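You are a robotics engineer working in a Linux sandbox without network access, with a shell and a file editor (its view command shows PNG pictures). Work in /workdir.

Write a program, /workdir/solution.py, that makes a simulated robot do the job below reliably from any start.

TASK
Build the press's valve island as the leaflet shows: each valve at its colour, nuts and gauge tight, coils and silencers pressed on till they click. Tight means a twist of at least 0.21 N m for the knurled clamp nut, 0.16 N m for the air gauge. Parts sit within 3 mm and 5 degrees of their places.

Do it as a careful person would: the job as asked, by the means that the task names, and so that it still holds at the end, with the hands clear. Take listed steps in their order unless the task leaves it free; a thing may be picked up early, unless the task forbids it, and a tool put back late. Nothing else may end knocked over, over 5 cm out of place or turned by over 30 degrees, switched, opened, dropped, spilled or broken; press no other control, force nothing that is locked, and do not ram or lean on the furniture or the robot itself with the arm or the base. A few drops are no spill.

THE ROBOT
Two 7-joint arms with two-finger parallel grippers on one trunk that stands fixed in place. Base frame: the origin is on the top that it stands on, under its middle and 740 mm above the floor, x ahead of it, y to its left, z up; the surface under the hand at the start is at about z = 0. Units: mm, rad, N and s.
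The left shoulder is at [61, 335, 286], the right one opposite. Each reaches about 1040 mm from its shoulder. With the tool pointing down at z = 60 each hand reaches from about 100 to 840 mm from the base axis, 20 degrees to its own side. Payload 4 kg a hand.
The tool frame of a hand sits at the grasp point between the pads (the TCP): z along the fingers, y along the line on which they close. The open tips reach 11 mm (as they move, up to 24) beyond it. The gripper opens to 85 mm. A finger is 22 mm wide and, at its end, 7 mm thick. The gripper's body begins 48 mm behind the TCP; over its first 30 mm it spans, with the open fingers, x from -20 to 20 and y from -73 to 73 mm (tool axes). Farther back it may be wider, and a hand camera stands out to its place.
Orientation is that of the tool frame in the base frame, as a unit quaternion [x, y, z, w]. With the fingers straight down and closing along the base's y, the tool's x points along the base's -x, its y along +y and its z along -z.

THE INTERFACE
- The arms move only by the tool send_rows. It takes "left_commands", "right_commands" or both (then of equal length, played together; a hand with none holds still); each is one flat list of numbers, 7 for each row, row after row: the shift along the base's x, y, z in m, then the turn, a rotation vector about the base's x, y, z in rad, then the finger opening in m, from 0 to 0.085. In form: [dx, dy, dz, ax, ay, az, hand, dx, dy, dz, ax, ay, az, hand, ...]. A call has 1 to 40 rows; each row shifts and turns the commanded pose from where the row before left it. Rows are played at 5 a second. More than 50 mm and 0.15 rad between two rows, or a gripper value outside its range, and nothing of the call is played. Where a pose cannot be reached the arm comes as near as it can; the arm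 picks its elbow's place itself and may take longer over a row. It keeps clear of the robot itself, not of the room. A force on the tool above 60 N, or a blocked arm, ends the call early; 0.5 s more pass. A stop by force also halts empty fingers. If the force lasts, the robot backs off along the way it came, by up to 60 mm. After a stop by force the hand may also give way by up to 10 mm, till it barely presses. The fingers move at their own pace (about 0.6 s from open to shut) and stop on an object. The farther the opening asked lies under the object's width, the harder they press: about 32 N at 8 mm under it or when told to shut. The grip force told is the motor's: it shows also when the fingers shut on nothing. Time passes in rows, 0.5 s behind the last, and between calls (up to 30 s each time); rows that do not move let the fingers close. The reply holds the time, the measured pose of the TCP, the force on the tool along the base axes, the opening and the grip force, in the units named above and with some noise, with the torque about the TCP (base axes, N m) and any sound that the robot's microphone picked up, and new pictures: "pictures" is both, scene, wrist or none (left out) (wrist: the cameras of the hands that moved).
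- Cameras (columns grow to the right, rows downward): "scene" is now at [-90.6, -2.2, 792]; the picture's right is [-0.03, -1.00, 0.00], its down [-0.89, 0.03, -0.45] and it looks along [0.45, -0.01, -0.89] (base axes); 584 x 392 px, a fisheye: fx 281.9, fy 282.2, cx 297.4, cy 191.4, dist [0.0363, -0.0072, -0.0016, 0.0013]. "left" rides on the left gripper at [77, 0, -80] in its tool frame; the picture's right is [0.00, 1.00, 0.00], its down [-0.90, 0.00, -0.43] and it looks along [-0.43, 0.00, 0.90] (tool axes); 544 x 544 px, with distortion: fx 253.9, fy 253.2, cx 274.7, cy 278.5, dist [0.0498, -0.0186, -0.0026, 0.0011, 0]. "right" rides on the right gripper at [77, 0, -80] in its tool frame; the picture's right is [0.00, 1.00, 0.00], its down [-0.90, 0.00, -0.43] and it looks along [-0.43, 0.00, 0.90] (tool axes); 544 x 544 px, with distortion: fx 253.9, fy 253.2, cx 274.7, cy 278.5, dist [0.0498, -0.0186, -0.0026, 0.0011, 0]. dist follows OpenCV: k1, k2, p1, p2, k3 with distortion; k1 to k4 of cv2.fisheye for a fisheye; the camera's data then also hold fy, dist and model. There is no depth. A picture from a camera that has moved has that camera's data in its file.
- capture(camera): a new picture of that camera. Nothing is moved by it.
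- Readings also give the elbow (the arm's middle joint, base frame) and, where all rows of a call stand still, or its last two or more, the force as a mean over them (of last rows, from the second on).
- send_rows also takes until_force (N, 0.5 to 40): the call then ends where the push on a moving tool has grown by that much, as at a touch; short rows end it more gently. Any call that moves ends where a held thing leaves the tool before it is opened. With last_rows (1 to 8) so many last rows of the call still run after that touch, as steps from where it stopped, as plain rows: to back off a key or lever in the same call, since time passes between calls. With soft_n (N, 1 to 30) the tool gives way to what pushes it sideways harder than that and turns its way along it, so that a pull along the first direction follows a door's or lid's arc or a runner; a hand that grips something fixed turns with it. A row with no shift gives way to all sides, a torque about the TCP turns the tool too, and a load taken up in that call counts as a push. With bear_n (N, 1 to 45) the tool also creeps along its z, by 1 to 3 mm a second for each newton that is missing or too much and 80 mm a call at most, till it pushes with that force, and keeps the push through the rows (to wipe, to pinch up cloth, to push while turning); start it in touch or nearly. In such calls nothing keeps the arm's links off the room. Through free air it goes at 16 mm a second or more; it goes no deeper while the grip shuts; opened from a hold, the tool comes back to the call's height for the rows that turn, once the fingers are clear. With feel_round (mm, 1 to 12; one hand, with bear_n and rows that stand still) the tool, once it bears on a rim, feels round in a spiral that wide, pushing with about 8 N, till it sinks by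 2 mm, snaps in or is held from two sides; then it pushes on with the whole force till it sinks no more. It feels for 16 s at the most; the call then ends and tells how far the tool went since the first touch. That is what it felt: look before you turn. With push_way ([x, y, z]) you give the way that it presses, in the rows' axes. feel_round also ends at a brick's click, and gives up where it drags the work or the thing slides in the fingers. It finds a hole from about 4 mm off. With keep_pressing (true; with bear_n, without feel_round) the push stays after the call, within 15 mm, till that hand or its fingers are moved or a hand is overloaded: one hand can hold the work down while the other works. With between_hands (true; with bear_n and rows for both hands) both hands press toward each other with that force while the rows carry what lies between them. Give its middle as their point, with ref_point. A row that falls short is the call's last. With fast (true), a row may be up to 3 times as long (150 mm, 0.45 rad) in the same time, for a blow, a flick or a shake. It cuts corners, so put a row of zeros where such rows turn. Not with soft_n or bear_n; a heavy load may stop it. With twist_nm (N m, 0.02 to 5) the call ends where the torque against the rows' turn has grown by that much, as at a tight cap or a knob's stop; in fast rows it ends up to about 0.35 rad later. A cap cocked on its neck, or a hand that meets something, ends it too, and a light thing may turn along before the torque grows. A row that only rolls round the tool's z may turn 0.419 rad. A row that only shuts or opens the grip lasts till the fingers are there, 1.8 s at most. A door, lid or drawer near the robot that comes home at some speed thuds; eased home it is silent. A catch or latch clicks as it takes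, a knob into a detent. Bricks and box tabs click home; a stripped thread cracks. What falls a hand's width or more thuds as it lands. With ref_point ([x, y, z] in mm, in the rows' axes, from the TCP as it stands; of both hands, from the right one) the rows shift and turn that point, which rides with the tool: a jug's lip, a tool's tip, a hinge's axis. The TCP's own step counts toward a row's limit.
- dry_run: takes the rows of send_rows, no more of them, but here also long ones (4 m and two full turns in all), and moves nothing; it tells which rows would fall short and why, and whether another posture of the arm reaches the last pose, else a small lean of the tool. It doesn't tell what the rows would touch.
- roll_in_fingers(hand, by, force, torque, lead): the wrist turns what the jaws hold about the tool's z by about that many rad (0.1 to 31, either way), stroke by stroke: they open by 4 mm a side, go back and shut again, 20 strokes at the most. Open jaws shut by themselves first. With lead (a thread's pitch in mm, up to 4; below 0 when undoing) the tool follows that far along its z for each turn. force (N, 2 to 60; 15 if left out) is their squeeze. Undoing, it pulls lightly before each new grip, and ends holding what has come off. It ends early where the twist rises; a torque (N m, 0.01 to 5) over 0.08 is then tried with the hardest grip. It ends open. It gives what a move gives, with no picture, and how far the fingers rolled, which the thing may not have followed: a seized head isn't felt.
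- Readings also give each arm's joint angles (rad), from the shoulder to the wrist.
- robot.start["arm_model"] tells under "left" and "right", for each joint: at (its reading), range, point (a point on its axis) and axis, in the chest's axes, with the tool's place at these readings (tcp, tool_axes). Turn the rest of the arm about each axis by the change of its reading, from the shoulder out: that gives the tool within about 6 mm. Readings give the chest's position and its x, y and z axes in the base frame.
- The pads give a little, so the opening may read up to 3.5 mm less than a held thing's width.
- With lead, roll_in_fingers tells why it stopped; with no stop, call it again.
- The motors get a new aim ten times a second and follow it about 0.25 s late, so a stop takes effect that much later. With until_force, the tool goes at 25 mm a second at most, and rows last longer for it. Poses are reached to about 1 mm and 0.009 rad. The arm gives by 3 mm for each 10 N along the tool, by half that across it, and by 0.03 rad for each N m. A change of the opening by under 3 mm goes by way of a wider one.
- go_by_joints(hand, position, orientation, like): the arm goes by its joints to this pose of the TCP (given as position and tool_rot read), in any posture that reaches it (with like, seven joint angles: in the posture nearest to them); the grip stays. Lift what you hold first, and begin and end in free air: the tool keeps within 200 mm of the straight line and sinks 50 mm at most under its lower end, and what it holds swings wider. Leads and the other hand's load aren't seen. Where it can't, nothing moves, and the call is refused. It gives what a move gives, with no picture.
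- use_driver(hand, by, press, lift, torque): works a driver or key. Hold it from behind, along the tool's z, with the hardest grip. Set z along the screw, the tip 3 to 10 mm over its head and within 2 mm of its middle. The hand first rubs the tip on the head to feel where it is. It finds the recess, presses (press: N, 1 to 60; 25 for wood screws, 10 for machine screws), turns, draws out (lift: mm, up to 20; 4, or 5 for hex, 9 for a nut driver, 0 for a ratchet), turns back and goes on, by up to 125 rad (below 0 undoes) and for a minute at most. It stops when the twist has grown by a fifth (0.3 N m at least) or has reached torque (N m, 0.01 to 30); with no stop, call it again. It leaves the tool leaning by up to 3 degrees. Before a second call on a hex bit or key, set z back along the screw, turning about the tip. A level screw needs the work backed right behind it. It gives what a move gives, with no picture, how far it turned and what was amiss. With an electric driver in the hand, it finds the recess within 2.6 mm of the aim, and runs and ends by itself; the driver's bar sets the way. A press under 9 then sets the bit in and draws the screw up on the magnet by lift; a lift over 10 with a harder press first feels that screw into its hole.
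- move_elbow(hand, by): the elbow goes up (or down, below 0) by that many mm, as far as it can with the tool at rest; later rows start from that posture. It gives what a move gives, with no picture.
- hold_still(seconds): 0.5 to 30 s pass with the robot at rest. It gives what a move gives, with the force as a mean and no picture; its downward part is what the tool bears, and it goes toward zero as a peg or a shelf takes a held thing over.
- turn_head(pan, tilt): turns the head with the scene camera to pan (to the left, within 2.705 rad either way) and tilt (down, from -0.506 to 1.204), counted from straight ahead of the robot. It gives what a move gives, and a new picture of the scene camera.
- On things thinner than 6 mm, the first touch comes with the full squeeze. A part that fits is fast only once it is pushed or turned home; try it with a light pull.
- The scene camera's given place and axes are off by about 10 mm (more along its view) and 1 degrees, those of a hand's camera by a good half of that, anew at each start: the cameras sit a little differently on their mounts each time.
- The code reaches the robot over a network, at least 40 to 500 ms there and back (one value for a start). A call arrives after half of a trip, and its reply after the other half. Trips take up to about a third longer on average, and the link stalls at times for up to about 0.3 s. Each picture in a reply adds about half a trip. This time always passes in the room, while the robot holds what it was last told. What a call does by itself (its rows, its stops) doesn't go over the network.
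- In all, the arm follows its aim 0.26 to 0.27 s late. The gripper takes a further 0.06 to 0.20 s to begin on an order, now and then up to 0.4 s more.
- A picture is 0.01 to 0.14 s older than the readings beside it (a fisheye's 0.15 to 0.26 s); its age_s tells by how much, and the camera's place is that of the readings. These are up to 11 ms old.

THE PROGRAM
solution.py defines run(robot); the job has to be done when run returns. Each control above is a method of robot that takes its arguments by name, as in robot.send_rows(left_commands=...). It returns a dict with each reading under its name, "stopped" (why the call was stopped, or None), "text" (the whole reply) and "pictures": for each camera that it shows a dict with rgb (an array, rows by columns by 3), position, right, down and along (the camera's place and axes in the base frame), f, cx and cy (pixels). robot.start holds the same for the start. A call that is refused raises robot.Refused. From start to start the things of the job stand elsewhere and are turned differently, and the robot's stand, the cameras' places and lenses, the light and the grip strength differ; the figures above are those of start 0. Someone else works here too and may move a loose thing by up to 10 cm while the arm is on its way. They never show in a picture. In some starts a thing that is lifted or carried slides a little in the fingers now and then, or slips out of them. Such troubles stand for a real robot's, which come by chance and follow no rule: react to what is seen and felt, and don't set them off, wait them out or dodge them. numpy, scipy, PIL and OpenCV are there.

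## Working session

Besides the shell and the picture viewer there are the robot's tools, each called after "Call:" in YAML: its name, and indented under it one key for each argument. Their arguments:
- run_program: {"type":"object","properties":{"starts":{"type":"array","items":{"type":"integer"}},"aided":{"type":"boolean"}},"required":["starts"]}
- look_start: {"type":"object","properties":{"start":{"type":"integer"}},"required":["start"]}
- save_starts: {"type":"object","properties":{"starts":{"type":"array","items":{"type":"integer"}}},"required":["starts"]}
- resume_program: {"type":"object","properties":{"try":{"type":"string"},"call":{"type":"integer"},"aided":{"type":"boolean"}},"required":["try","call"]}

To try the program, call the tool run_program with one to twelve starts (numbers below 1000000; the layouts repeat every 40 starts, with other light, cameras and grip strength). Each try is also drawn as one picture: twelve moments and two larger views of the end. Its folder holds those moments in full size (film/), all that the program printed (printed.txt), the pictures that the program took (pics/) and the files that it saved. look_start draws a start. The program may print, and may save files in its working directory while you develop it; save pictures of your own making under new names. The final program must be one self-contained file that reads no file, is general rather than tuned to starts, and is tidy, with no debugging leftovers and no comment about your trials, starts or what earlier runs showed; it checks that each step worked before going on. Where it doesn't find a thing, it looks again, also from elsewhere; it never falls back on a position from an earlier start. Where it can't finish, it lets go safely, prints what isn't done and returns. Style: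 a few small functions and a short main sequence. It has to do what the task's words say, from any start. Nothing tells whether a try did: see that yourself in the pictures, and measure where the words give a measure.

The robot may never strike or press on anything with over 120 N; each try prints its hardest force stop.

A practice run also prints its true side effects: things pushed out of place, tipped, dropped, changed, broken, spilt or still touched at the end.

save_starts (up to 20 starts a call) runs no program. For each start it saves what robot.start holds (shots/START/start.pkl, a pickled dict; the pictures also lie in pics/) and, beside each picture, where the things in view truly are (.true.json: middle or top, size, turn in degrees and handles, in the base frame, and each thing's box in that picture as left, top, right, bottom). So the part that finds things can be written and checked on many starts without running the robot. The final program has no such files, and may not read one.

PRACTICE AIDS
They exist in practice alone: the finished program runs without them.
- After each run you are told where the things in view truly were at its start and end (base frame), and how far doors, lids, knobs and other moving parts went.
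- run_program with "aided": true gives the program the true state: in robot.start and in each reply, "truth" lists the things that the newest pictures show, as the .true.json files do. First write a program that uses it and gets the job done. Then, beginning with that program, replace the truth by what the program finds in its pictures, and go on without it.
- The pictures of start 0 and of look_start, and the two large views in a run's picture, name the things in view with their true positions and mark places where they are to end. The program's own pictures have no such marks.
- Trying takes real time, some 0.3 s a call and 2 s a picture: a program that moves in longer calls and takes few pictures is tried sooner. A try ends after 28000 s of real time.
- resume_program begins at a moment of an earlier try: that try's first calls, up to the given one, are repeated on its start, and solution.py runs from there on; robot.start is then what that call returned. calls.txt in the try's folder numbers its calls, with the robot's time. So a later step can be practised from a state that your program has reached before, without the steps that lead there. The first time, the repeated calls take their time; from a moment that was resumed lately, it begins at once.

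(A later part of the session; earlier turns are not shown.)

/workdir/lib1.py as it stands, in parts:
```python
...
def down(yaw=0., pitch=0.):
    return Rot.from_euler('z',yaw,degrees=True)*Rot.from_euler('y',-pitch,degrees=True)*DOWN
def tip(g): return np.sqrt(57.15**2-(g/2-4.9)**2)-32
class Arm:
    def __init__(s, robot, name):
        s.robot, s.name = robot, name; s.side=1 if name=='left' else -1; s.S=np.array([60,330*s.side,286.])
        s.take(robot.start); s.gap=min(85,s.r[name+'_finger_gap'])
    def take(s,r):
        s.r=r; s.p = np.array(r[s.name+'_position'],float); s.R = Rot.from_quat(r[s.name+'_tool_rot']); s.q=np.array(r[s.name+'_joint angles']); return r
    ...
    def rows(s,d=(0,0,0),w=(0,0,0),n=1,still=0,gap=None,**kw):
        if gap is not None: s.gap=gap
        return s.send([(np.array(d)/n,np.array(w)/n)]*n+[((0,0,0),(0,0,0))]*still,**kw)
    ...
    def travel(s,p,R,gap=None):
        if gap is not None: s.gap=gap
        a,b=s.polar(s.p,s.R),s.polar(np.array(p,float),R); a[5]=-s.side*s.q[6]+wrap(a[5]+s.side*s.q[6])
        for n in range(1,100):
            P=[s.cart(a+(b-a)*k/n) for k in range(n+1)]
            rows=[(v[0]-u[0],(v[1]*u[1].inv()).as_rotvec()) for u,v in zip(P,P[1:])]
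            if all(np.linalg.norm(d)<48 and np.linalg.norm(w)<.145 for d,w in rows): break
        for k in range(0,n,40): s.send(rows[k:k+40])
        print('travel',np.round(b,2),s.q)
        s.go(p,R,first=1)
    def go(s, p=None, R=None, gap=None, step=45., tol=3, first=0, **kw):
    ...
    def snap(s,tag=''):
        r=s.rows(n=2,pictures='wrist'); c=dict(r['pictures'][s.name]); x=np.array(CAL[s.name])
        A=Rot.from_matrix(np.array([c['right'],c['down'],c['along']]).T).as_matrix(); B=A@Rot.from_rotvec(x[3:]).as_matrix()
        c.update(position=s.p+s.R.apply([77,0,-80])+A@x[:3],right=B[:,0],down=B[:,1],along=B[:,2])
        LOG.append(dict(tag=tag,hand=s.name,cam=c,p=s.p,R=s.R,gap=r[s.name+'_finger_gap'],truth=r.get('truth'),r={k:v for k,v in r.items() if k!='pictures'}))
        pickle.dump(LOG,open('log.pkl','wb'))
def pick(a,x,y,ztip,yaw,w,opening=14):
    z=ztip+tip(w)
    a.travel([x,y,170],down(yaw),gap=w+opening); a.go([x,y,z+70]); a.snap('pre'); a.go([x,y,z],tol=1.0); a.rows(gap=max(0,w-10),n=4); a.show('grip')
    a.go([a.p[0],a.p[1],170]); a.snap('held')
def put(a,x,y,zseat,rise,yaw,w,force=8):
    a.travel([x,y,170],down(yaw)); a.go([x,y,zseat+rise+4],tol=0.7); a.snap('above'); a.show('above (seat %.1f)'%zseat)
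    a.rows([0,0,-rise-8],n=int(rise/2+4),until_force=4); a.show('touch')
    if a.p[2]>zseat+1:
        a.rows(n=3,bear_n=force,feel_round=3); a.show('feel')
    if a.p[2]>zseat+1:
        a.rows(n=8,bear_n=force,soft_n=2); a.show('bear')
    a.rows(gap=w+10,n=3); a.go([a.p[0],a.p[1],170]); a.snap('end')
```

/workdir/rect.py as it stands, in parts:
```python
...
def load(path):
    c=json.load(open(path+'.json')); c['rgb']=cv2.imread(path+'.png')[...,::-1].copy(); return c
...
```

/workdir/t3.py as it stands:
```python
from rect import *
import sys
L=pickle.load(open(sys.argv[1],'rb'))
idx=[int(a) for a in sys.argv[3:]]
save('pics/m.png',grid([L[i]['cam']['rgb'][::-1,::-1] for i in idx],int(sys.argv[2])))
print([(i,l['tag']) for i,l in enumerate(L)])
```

View /workdir/pics/m.png

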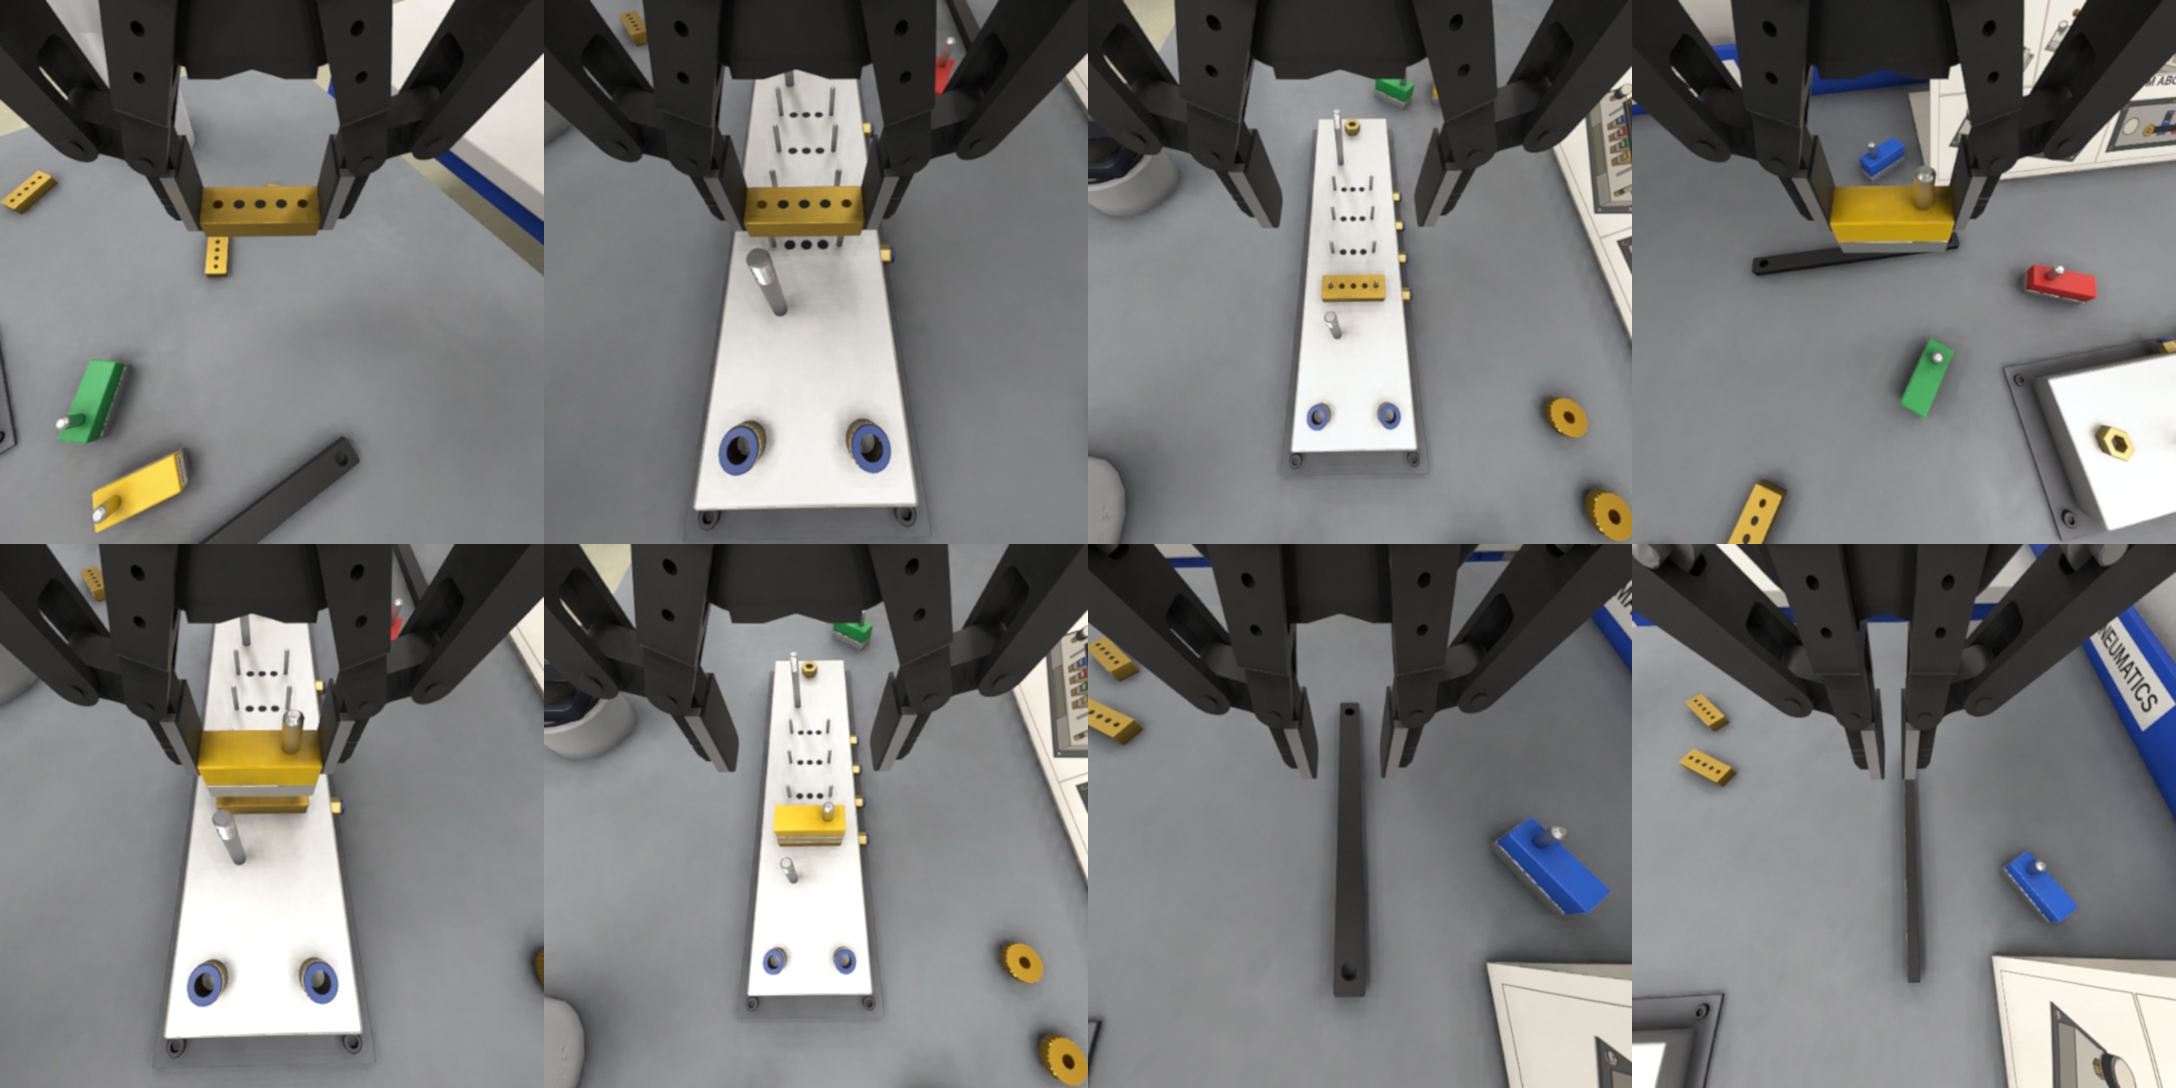

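```bash
cd /workdir; sed -i "s/print('travel',np.round(b,2),s.q)/pass/" lib1.py; cat lib1.py > solution.py; cat >> solution.py <<'E'
def press(a,x,y,zseat,rise,yaw,w):
    a.travel([x,y,180],down(yaw)); a.go([x,y,zseat+rise+4],tol=0.7); a.snap('above'); a.show('above (seat %.1f)'%zseat)
    a.rows([0,0,-rise-8],n=int(rise/2+4),until_force=4); a.show('touch')
    a.rows(n=3,bear_n=10,feel_round=3); a.show('feel')
    for f in (15,22,30):
        a.rows(n=6,bear_n=f); a.show('bear %d'%f)
    a.rows([0,0,4],n=2,until_force=5); a.show('pull')
    a.rows(gap=w+10,n=3); a.go([a.p[0],a.p[1],180]); a.snap('end')
def run(robot):
    L,R=Arm(robot,'left'),Arm(robot,'right')
    L.rows(gap=0,n=4); L.show('grip'); L.rows([0,0,30],n=5,still=3); L.show('up'); L.snap('held'); L.go([L.p[0],L.p[1],170],step=20); L.show('up'); L.snap('held')
    put(L,261,-100.2,76+2+tip(18),20,90,18)
    L.take(robot.go_by_joints(hand='left',position=[380,130,280],orientation=[float(x) for x in down(-90,64).as_quat()]))
    L.go([380,70,200])
    def show(t): R.travel([380,-40,200],down(-90)); R.snap('show'); L.snap(t)
    pick(R,447,-262,3,-130,28); show('nut')
    R.travel([261,-200,180],down(-130)); z=96+3+tip(28); R.go([261,-200.2,z+4],tol=.7); R.snap('above'); R.show('above')
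    R.rows([0,0,-14],n=7,until_force=4); R.show('touch')
    R.rows(n=3,bear_n=8,feel_round=3); R.show('feel')
    for k in range(3):
        R.take(robot.roll_in_fingers(hand='right',by=31,force=15,torque=0.3,lead=1.25)); R.show('roll')
        if R.r['stopped']: break
    R.gap=45; R.go([R.p[0],R.p[1],180]); R.snap('end')
    pick(R,388,-366,28,-90,16); show('sil')
    press(R,300.1,-257.9,38+28+tip(16),12,-130,16)
    pick(R,234,-362,11,-190,22) if 0 else None
E
```

```text
(no output)
```

Call:
resume_program:
  try: "runs/010_start0"
  call: 92
  aided: true

```text
start 0: the program crashed; ended at 274 s after 58 calls; force stops 0; side effects: none; picture: runs/011_start0/film.png
truly, at the start (base frame, mm): throttle plate middle [263.0, 316.0, 6.0], turned -120.0 degrees; blue valve middle [598.0, 169.0, 24.0], turned 31.0 degrees; throttle plate middle [69.0, 162.0, 6.0], turned 31.0 degrees; red valve middle [396.0, 25.0, 24.0], turned -24.0 degrees; throttle plate middle [339.0, 332.0, 6.0], turned 149.0 degrees; green valve middle [338.0, 171.0, 24.0], turned -129.0 degrees; throttle plate middle [239.0, 401.0, 6.0], turned 44.0 degrees; yellow valve middle [413.0, 184.0, 24.0], turned 170.0 degrees; black clamp bar middle [474.0, 216.0, 5.0], turned -92.0 degrees; black coil middle [234.0, -362.0, 16.0], turned 75.0 degrees; black coil middle [251.0, -415.0, 16.0], turned -66.0 degrees; knurled clamp nut middle [447.0, -262.0, 7.0], turned 178.0 degrees; white silencer middle [388.0, -366.0, 24.0], turned 134.0 degrees; knurled clamp nut middle [458.0, -322.0, 7.0], turned 167.0 degrees; white silencer middle [304.0, -479.0, 24.0], turned -115.0 degrees; air gauge middle [355.0, -485.0, 28.0], turned -90.0 degrees
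truly, at the end (base frame, mm): red valve middle [274.0, -79.0, 68.0], turned -90.0 degrees; throttle plate middle [275.0, -160.0, 40.0], turned 90.0 degrees; green valve middle [275.0, -120.0, 68.0], turned -89.0 degrees; yellow valve middle [275.0, -159.0, 70.0], turned -90.0 degrees; black coil middle [234.0, -362.0, 16.0], turned 75.0 degrees; black coil middle [251.0, -415.0, 16.0], turned -66.0 degrees; black coil middle [136.0, -387.0, 16.0], turned -137.0 degrees; black coil middle [161.0, -437.0, 16.0], turned -165.0 degrees; knurled clamp nut middle [474.0, -193.0, 7.0], turned 169.0 degrees; white silencer middle [523.0, -225.0, 8.0], turned -170.0 degrees; knurled clamp nut middle [458.0, -322.0, 7.0], turned 167.0 degrees; white silencer middle [304.0, -479.0, 24.0], turned -115.0 degrees; air gauge middle [355.0, -485.0, 28.0], turned -90.0 degrees; leaflet middle [636.0, -99.0, 133.0], turned -93.0 degrees
grip 158.2 [474.4, 214.9, 26.4] [0.4, -0.4, 88.9] F [-0.1, -0.1, 0.0] gap 18.2  []
up 160.3 [473.9, 214.4, 55.0] [0.4, -0.4, 88.9] F [0.0, -0.5, 0.2] gap 0.2 ): the held thing left the tool; the comman []
up 163.4 [474.4, 215.2, 171.9] [0.4, -0.4, 88.9] F [-0.1, 0.1, 1.4] gap 0.2  []
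above (seat 103.0) 175.2 [260.8, -100.9, 126.7] [0.0, 0.2, 90.0] F [0.0, 0.1, 0.8] gap 0.2  []
touch 178.7 [262.0, -101.1, 99.6] [0.0, 0.2, 90.0] F [0.5, -0.1, 0.4] gap 0.2  []
grip 199.0 [447.5, -262.5, 28.0] [-0.1, 0.0, -130.2] F [0.4, -0.6, 0.3] gap 17.9  []
above 215.2 [261.2, -200.4, 127.5] [-0.4, -0.2, -129.8] F [0.4, 0.0, 0.3] gap 17.9  []
touch 217.3 [261.0, -201.0, 114.2] [-0.4, -0.2, -129.8] F [0.2, 0.5, -0.2] gap 17.9  []
feel 238.9 [262.4, -202.6, 58.2] [-0.1, 0.2, -130.1] F [1.0, 3.9, 6.8] gap 17.9  ['the right tool went since the first touch: [1.3, -1.7, 0.1]']
roll 251.3 [258.7, -202.0, 58.4] [-0.2, -0.2, -141.7] F [0.9, -0.1, 0.0] gap 14.7  to the torque asked for ['fingers rolled: 0.227', 'strokes: 2']
grip 262.1 [388.8, -366.2, 53.8] [-0.1, 0.1, -90.0] F [0.4, 0.0, -0.4] gap 15.2  []
STOP 273.6 [297.5, -258.8, 186.2] [-0.2, 0.4, -130.5] F [-0.3, -0.8, 0.0] gap 5.6 d): the held thing left the tool; the comma []
SHORT 273.6 [297.5, -258.8, 186.2] [-0.2, 0.4, -130.5] F [-0.3, -0.8, 0.0] gap 5.6 d): the held thing left the tool; the comma []
Traceback (most recent call last):
  File "solution.py", line 96, in run
    press(R,300.1,-257.9,38+28+tip(16),12,-130,16)
    ~~~~~^^^^^^^^^^^^^^^^^^^^^^^^^^^^^^^^^^^^^^^^^
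  File "solution.py", line 73, in press
    a.travel([x,y,180],down(yaw)); a.go([x,y,zseat+rise+4],tol=0.7); a.snap('above'); a.show('above (seat %.1f)'%zseat)
    ~~~~~~~~^^^^^^^^^^^^^^^^^^^^^
  File "solution.py", line 42, in travel
    s.go(p,R,first=1)
    ~~~~^^^^^^^^^^^^^
  File "solution.py", line 52, in go
    if np.linalg.norm(p-s.p)>5: s.show('SHORT'); raise RuntimeError
                                                 ^^^^^^^^^^^^^^^^^^
RuntimeError
```

```bash
cd /workdir; head -12 runs/011_start0/printed.txt | cut -c1-260
```

```text
grip 158.2 [474.4, 214.9, 26.4] [0.4, -0.4, 88.9] F [-0.1, -0.1, 0.0] gap 18.2  []
up 160.3 [473.9, 214.4, 55.0] [0.4, -0.4, 88.9] F [0.0, -0.5, 0.2] gap 0.2 ): the held thing left the tool; the comman []
up 163.4 [474.4, 215.2, 171.9] [0.4, -0.4, 88.9] F [-0.1, 0.1, 1.4] gap 0.2  []
above (seat 103.0) 175.2 [260.8, -100.9, 126.7] [0.0, 0.2, 90.0] F [0.0, 0.1, 0.8] gap 0.2  []
touch 178.7 [262.0, -101.1, 99.6] [0.0, 0.2, 90.0] F [0.5, -0.1, 0.4] gap 0.2  []
grip 199.0 [447.5, -262.5, 28.0] [-0.1, 0.0, -130.2] F [0.4, -0.6, 0.3] gap 17.9  []
above 215.2 [261.2, -200.4, 127.5] [-0.4, -0.2, -129.8] F [0.4, 0.0, 0.3] gap 17.9  []
touch 217.3 [261.0, -201.0, 114.2] [-0.4, -0.2, -129.8] F [0.2, 0.5, -0.2] gap 17.9  []
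feel 238.9 [262.4, -202.6, 58.2] [-0.1, 0.2, -130.1] F [1.0, 3.9, 6.8] gap 17.9  ['the right tool went since the first touch: [1.3, -1.7, 0.1]']
roll 251.3 [258.7, -202.0, 58.4] [-0.2, -0.2, -141.7] F [0.9, -0.1, 0.0] gap 14.7  to the torque asked for ['fingers rolled: 0.227', 'strokes: 2']
grip 262.1 [388.8, -366.2, 53.8] [-0.1, 0.1, -90.0] F [0.4, 0.0, -0.4] gap 15.2  []
STOP 273.6 [297.5, -258.8, 186.2] [-0.2, 0.4, -130.5] F [-0.3, -0.8, 0.0] gap 5.6 d): the held thing left the tool; the comma []
```

```bash
cd /workdir; python3 t3.py runs/011_start0/log.pkl 4 0 1 4 5 10 11 12 13; python3 - <<'E'
import pickle
L=pickle.load(open('runs/011_start0/log.pkl','rb'))
for l in L:
    print(l['tag'],l['r']['t'],l['gap'],[(t['name'][-6:],t['centre'],t['tilt']) for t in l['truth'] if any(k in t['name'] for k in ('bar','nut','silen'))])
E
```

```text
[(0, 'held'), (1, 'held'), (2, 'above'), (3, 'end'), (4, 'pre'), (5, 'held'), (6, 'show'), (7, 'nut'), (8, 'above'), (9, 'end'), (10, 'pre'), (11, 'held'), (12, 'show'), (13, 'sil')]
held 161.3 0.2 [('mp bar', [473.0, 215.0, 5.0], 0), ('mp nut', [447.0, -262.0, 7.0], 0), ('lencer', [388.0, -366.0, 24.0], 0), ('mp nut', [458.0, -322.0, 7.0], 0), ('lencer', [304.0, -479.0, 24.0], 0)]
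held 164.4 0.2 [('mp bar', [473.0, 215.0, 5.0], 0), ('mp nut', [447.0, -262.0, 7.0], 0), ('lencer', [388.0, -366.0, 24.0], 0), ('mp nut', [458.0, -322.0, 7.0], 0), ('lencer', [304.0, -479.0, 24.0], 0)]
above 175.2 0.2 [('mp bar', [473.0, 215.0, 5.0], 0), ('mp nut', [447.0, -262.0, 7.0], 0), ('lencer', [388.0, -366.0, 24.0], 0), ('mp nut', [458.0, -322.0, 7.0], 0), ('lencer', [304.0, -479.0, 24.0], 0)]
end 182.3 27.9 [('mp bar', [473.0, 215.0, 5.0], 0), ('mp nut', [447.0, -262.0, 7.0], 0), ('lencer', [388.0, -366.0, 24.0], 0), ('mp nut', [458.0, -322.0, 7.0], 0), ('lencer', [304.0, -479.0, 24.0], 0)]
pre 192.9 41.9 [('mp bar', [473.0, 215.0, 5.0], 0), ('mp nut', [447.0, -262.0, 7.0], 0), ('lencer', [388.0, -366.0, 24.0], 0), ('mp nut', [458.0, -322.0, 7.0], 0), ('lencer', [304.0, -479.0, 24.0], 0)]
held 201.8 17.9 [('mp bar', [473.0, 215.0, 5.0], 0), ('mp nut', [474.0, -193.0, 7.0], 0), ('lencer', [388.0, -366.0, 24.0], 0), ('mp nut', [458.0, -322.0, 7.0], 0), ('lencer', [304.0, -479.0, 24.0], 0)]
show 206.2 17.9 [('mp bar', [473.0, 215.0, 5.0], 0), ('mp nut', [474.0, -193.0, 7.0], 0), ('lencer', [388.0, -366.0, 24.0], 0), ('mp nut', [458.0, -322.0, 7.0], 0), ('lencer', [304.0, -479.0, 24.0], 0)]
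nut 207.3 27.9 [('mp bar', [473.0, 215.0, 5.0], 0), ('mp nut', [474.0, -193.0, 7.0], 0), ('lencer', [388.0, -366.0, 24.0], 0), ('mp nut', [458.0, -322.0, 7.0], 0)]
above 215.2 17.9 [('mp bar', [473.0, 215.0, 5.0], 0), ('mp nut', [474.0, -193.0, 7.0], 0), ('lencer', [388.0, -366.0, 24.0], 0), ('mp nut', [458.0, -322.0, 7.0], 0)]
end 253.8 44.9 [('mp bar', [473.0, 215.0, 5.0], 0), ('mp nut', [474.0, -193.0, 7.0], 0), ('lencer', [388.0, -366.0, 24.0], 0), ('mp nut', [458.0, -322.0, 7.0], 0)]
pre 258.1 29.5 [('mp bar', [473.0, 215.0, 5.0], 0), ('mp nut', [474.0, -193.0, 7.0], 0), ('lencer', [388.0, -366.0, 24.0], 0), ('mp nut', [458.0, -322.0, 7.0], 0)]
held 264.6 15.2 [('mp bar', [473.0, 215.0, 5.0], 0), ('mp nut', [474.0, -193.0, 7.0], 0), ('lencer', [390.0, -364.0, 140.0], 1), ('mp nut', [458.0, -322.0, 7.0], 0)]
show 269.4 15.2 [('mp bar', [473.0, 215.0, 5.0], 0), ('mp nut', [474.0, -193.0, 7.0], 0), ('lencer', [378.0, -40.0, 169.0], 1), ('mp nut', [458.0, -322.0, 7.0], 0)]
sil 270.4 27.9 [('mp bar', [473.0, 215.0, 5.0], 0), ('mp nut', [474.0, -193.0, 7.0], 0), ('lencer', [378.0, -40.0, 169.0], 1), ('mp nut', [458.0, -322.0, 7.0], 0)]
```

View /workdir/pics/m.png

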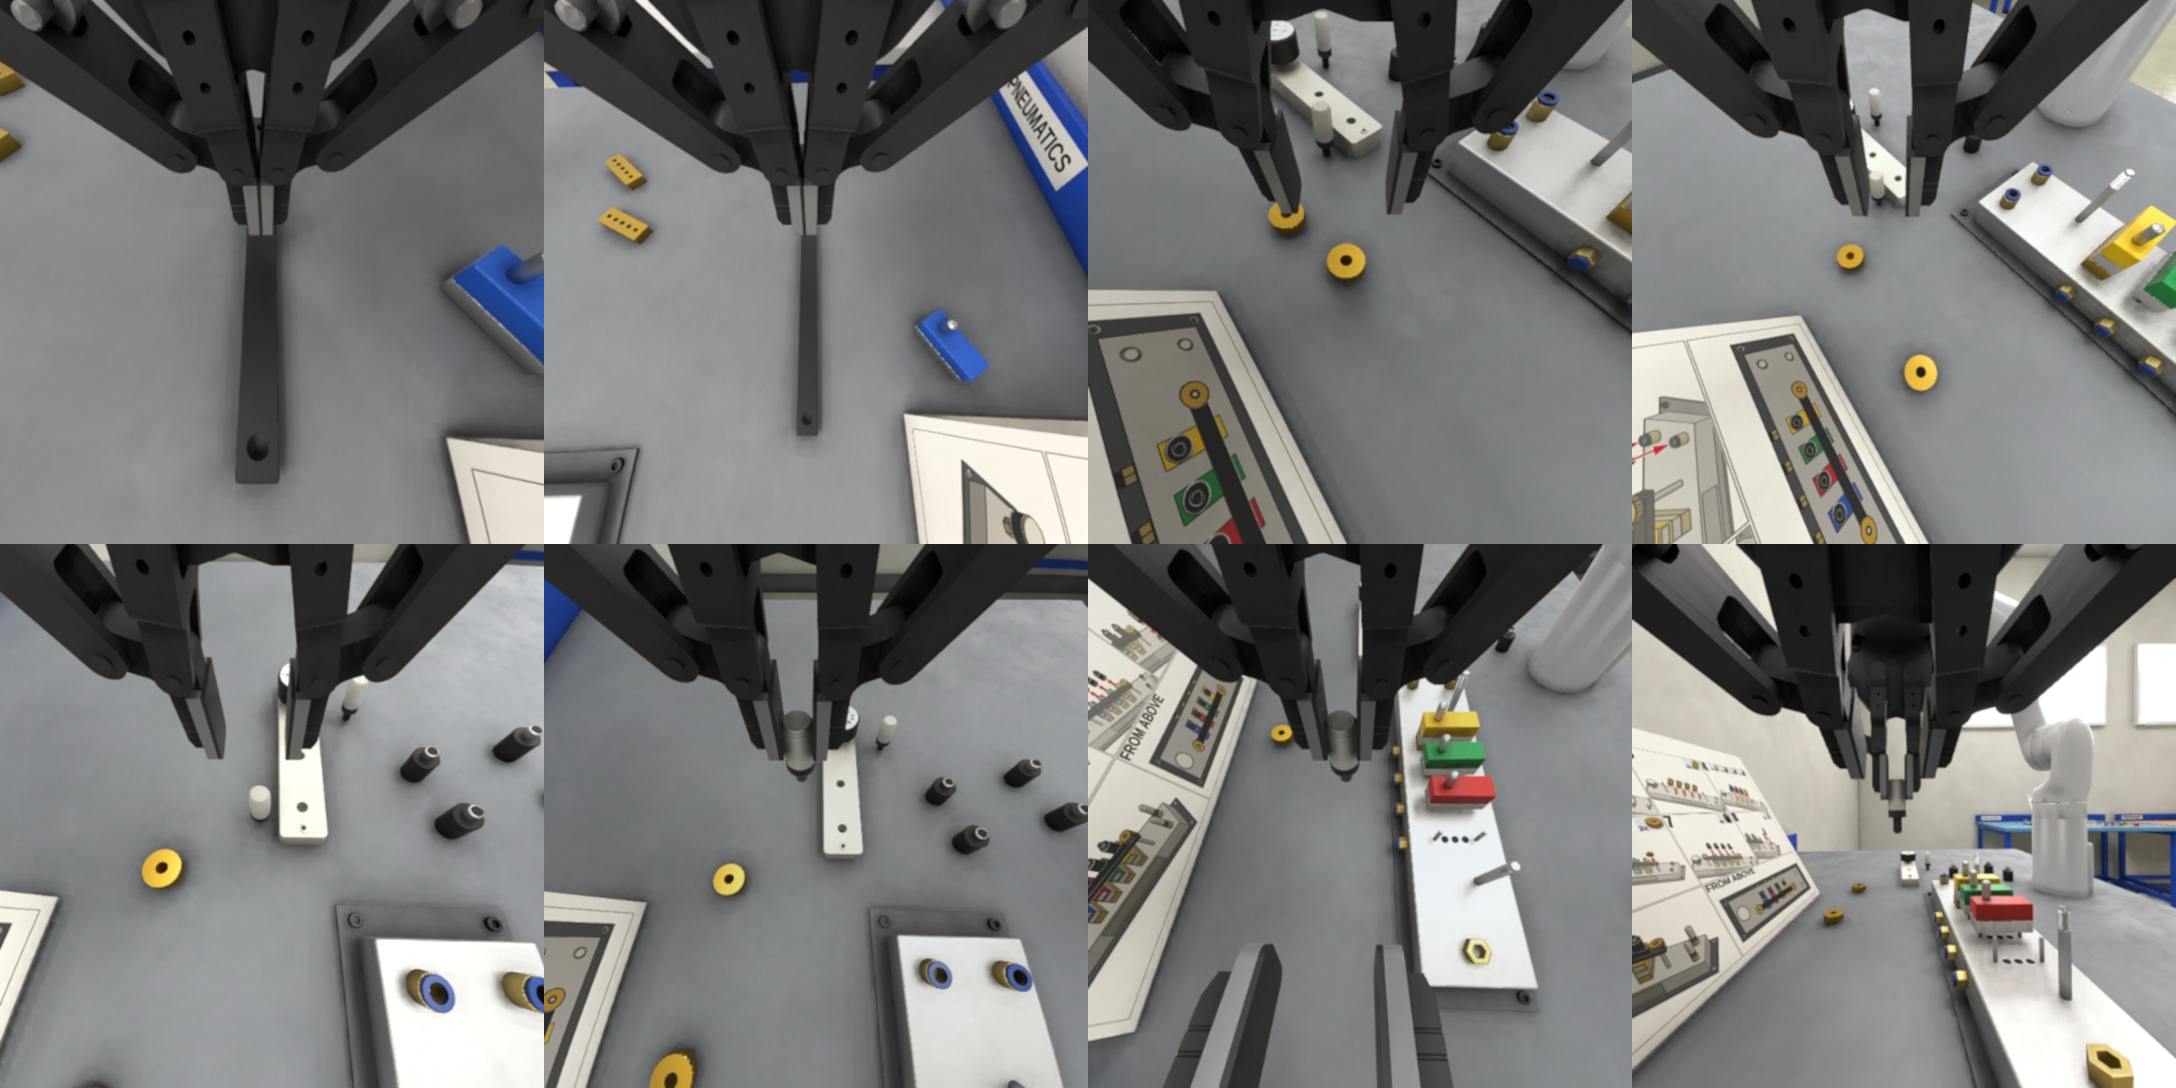

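```bash
cd /workdir
python3 - <<'E'
s=open('lib1.py').read()
s=s.replace('''def pick(a,''','''def truth(a,name,near):
    a.snap('find'); T=[t for t in a.r['truth'] if name in t['name']]
    t=min(T,key=lambda t:np.hypot(*(np.array(t['centre'][:2])-near))); print('truth',t['name'],t['centre'],t['yaw'],t['tilt']); return t
def pick(a,''')
open('lib1.py','w').write(s)
E
cat lib1.py > solution.py; cat >> solution.py <<'E'
def press(a,x,y,zseat,rise,yaw,w):
    a.travel([x,y,180],down(yaw)); a.go([x,y,zseat+rise+4],tol=0.7); a.snap('above'); a.show('above (seat %.1f)'%zseat)
    a.rows([0,0,-rise-8],n=int(rise/2+4),until_force=4); a.show('touch')
    if a.p[2]>zseat+rise+6 or a.r[a.name+'_finger_gap']<w-4: return
    a.rows(n=3,bear_n=10,feel_round=3); a.show('feel')
    for f in (15,22,30):
        a.rows(n=6,bear_n=f); a.show('bear %d'%f)
    a.rows([0,0,4],n=2,until_force=5); a.show('pull')
    a.rows(gap=w+10,n=3); a.go([a.p[0],a.p[1],180]); a.snap('end')
def held(a,w): return abs(a.r[a.name+'_finger_gap']-w)<4
def run(robot):
    L,R=Arm(robot,'left'),Arm(robot,'right')
    for k in range(2):
        pick(L,473,215,1.5,88.9,18)
        if held(L,18): put(L,261,-100.2,76+1.5+tip(18),20,90,18); break
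    L.go([L.p[0],L.p[1],250])
    L.take(robot.go_by_joints(hand='left',position=[380,130,280],orientation=[float(x) for x in down(-90,64).as_quat()]))
    L.go([380,70,200],gap=85)
    def show(t): R.travel([380,-40,200],down(-90)); R.snap('show'); L.snap(t)
    for xy in [(458,-322),(458,-322),(447,-262)]:
        t=truth(R,'nut',xy); pick(R,*t['centre'][:2],3,-130,28)
        if held(R,28): break
    show('nut')
    R.travel([261,-200,180],down(-130)); z=96+3+tip(28); R.go([261,-200.2,z+4],tol=.7); R.snap('above'); R.show('above')
    R.rows([0,0,-14],n=7,until_force=4); R.show('touch')
    if held(R,28):
      R.rows(n=3,bear_n=8,feel_round=3); R.show('feel')
      for k in range(3):
        R.take(robot.roll_in_fingers(hand='right',by=31,force=15,torque=0.3,lead=1.25)); R.show('roll')
        if R.r['stopped']: break
    R.gap=45; R.go([R.p[0],R.p[1],180]); R.snap('end')
    t=truth(R,'silen',(388,-366)); pick(R,*t['centre'][:2],28,-90,16)
    press(R,300.1,-257.9,38+28+tip(16),12,-130,16)
    t=truth(R,'coil',(251,-415)); R.go([400,-350,180]) 
E
```

```text
(no output)
```

Call:
resume_program:
  try: "runs/011_start0"
  call: 96
  aided: true

```text
start 0: the program ran to its end; ended at 482 s after 78 calls; force stops 0; side effects: none; picture: runs/012_start0/film.png
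truly, at the start (base frame, mm): throttle plate middle [263.0, 316.0, 6.0], turned -120.0 degrees; blue valve middle [598.0, 169.0, 24.0], turned 31.0 degrees; throttle plate middle [69.0, 162.0, 6.0], turned 31.0 degrees; red valve middle [396.0, 25.0, 24.0], turned -24.0 degrees; throttle plate middle [339.0, 332.0, 6.0], turned 149.0 degrees; green valve middle [338.0, 171.0, 24.0], turned -129.0 degrees; throttle plate middle [239.0, 401.0, 6.0], turned 44.0 degrees; yellow valve middle [413.0, 184.0, 24.0], turned 170.0 degrees; black clamp bar middle [474.0, 216.0, 5.0], turned -92.0 degrees; black coil middle [234.0, -362.0, 16.0], turned 75.0 degrees; black coil middle [251.0, -415.0, 16.0], turned -66.0 degrees; knurled clamp nut middle [447.0, -262.0, 7.0], turned 178.0 degrees; white silencer middle [388.0, -366.0, 24.0], turned 134.0 degrees; knurled clamp nut middle [458.0, -322.0, 7.0], turned 167.0 degrees; white silencer middle [304.0, -479.0, 24.0], turned -115.0 degrees; air gauge middle [355.0, -485.0, 28.0], turned -90.0 degrees
truly, at the end (base frame, mm): red valve middle [275.0, -77.0, 68.0], turned -90.0 degrees; throttle plate middle [275.0, -160.0, 40.0], turned 90.0 degrees; green valve middle [276.0, -121.0, 68.0], turned -90.0 degrees; yellow valve middle [275.0, -159.0, 70.0], turned -90.0 degrees; black clamp bar middle [229.0, 7.0, 50.0], turned -69.0 degrees; black coil middle [234.0, -362.0, 16.0], turned 75.0 degrees; black coil middle [251.0, -415.0, 16.0], turned -66.0 degrees; black coil middle [136.0, -387.0, 16.0], turned -137.0 degrees; black coil middle [161.0, -437.0, 16.0], turned -165.0 degrees; knurled clamp nut middle [261.0, -200.0, 91.0], turned 179.0 degrees; white silencer middle [300.0, -258.0, 60.0], turned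 95.0 degrees; knurled clamp nut middle [458.0, -322.0, 7.0], turned 167.0 degrees; white silencer middle [304.0, -479.0, 24.0], turned -115.0 degrees; air gauge middle [355.0, -485.0, 28.0], turned -90.0 degrees; leaflet middle [636.0, -99.0, 133.0], turned -93.0 degrees
grip 172.1 [473.4, 215.2, 26.1] [0.2, -0.2, 89.0] F [0.7, -0.3, -0.4] gap 18.2  []
above (seat 102.5) 182.2 [260.9, -100.3, 127.3] [0.2, 0.2, 90.1] F [0.5, 0.0, -0.6] gap 18.2  []
touch 184.0 [260.0, -100.0, 121.8] [0.2, 0.0, 90.0] F [-0.4, -1.0, -0.6] gap 18.2 ): the force on the tool changed by as much []
feel 204.2 [260.4, -100.1, 102.0] [-0.3, 0.7, 92.4] F [-0.6, -2.0, 6.3] gap 18.2  ['the left tool went since the first touch: [-0.3, -1.4, -1.0]']
truth knurled clamp nut [447.0, -262.0, 7.0] 178.0 0
grip 228.2 [446.7, -262.9, 27.3] [-0.1, 0.0, -130.1] F [0.9, -0.4, -0.2] gap 27.6  []
above 239.8 [261.4, -200.6, 127.4] [-0.0, -0.1, -129.8] F [-0.4, 0.1, -1.4] gap 27.6  []
touch 241.6 [260.5, -200.6, 118.7] [-0.2, -0.2, -129.8] F [1.3, -0.8, 1.4] gap 27.6 d): the force on the tool changed by as muc []
feel 249.1 [260.1, -200.5, 117.5] [1.3, 1.4, -131.9] F [0.2, 1.1, 0.1] gap 27.0 d): it sank and bears again, or is held fro ['the right tool went since the first touch: [-0.3, 0.4, -1.1]']
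roll 318.4 [260.7, -199.8, 112.7] [1.1, -1.1, -51.9] F [0.3, 0.0, 0.3] gap 40.5  ['fingers rolled: 17.453', 'strokes: 6']
roll 379.0 [260.9, -200.0, 110.1] [1.2, -1.3, -52.1] F [-0.4, -0.7, 0.8] gap 40.5  ['fingers rolled: 12.566', 'strokes: 5']
roll 430.8 [260.8, -199.9, 108.5] [-1.4, 0.2, 99.4] F [0.1, 0.0, -0.5] gap 41.1  to the torque asked for ['fingers rolled: 7.4', 'strokes: 5']
truth white silencer [388.0, -366.0, 24.0] 134.0 0
grip 448.2 [388.8, -365.6, 53.8] [0.2, -0.4, -90.4] F [-0.3, -0.2, 0.2] gap 15.4  []
above (seat 91.1) 459.7 [300.0, -258.0, 107.4] [0.0, 0.1, -130.1] F [-0.2, -0.3, -0.5] gap 15.4  []
touch 462.5 [300.2, -258.0, 90.1] [0.0, 0.1, -130.2] F [0.8, 2.3, 1.2] gap 15.4 nd): the force on the tool changed by as mu ['heard: snap']
feel 469.2 [299.9, -257.7, 89.9] [0.9, 0.2, -129.6] F [1.4, -0.1, 0.1] gap 15.4 d): it sank and bears again, or is held fro ['the right tool went since the first touch: [-0.4, 0.4, -0.2]']
bear 15 471.0 [299.9, -257.7, 89.8] [0.9, 0.2, -129.6] F [-1.0, -0.5, 14.6] gap 15.4  []
bear 22 472.8 [299.9, -257.7, 89.6] [0.8, 0.3, -129.6] F [-2.4, -0.2, 21.0] gap 15.4  []
bear 30 474.6 [300.3, -257.2, 84.2] [0.8, 0.3, -129.6] F [-1.4, 0.2, 25.0] gap 15.4  []
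pull 475.6 [300.3, -257.2, 83.9] [0.7, 0.3, -129.6] F [0.8, -0.1, -0.1] gap 15.4 d): the force on the tool changed by as muc []
truth black coil [251.0, -415.0, 16.0] -66.0 0
```

```bash
cd /workdir; head -12 runs/012_start0/printed.txt | cut -c1-260; head -5 runs/011_start0/calls.txt; wc -l runs/011_start0/calls.txt
```

```text
grip 172.1 [473.4, 215.2, 26.1] [0.2, -0.2, 89.0] F [0.7, -0.3, -0.4] gap 18.2  []
above (seat 102.5) 182.2 [260.9, -100.3, 127.3] [0.2, 0.2, 90.1] F [0.5, 0.0, -0.6] gap 18.2  []
touch 184.0 [260.0, -100.0, 121.8] [0.2, 0.0, 90.0] F [-0.4, -1.0, -0.6] gap 18.2 ): the force on the tool changed by as much []
feel 204.2 [260.4, -100.1, 102.0] [-0.3, 0.7, 92.4] F [-0.6, -2.0, 6.3] gap 18.2  ['the left tool went since the first touch: [-0.3, -1.4, -1.0]']
truth knurled clamp nut [447.0, -262.0, 7.0] 178.0 0
grip 228.2 [446.7, -262.9, 27.3] [-0.1, 0.0, -130.1] F [0.9, -0.4, -0.2] gap 27.6  []
above 239.8 [261.4, -200.6, 127.4] [-0.0, -0.1, -129.8] F [-0.4, 0.1, -1.4] gap 27.6  []
touch 241.6 [260.5, -200.6, 118.7] [-0.2, -0.2, -129.8] F [1.3, -0.8, 1.4] gap 27.6 d): the force on the tool changed by as muc []
feel 249.1 [260.1, -200.5, 117.5] [1.3, 1.4, -131.9] F [0.2, 1.1, 0.1] gap 27.0 d): it sank and bears again, or is held fro ['the right tool went since the first touch: [-0.3, 0.4, -1.1]']
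roll 318.4 [260.7, -199.8, 112.7] [1.1, -1.1, -51.9] F [0.3, 0.0, 0.3] gap 40.5  ['fingers rolled: 17.453', 'strokes: 6']
roll 379.0 [260.9, -200.0, 110.1] [1.2, -1.3, -52.1] F [-0.4, -0.7, 0.8] gap 40.5  ['fingers rolled: 12.566', 'strokes: 5']
roll 430.8 [260.8, -199.9, 108.5] [-1.4, 0.2, 99.4] F [0.1, 0.0, -0.5] gap 41.1  to the torque asked for ['fingers rolled: 7.4', 'strokes: 5']
1 3.9 s send_rows
2 6.0 s turn_head
3 10.2 s send_rows
4 11.4 s send_rows
5 12.4 s send_rows
150 runs/011_start0/calls.txt
```

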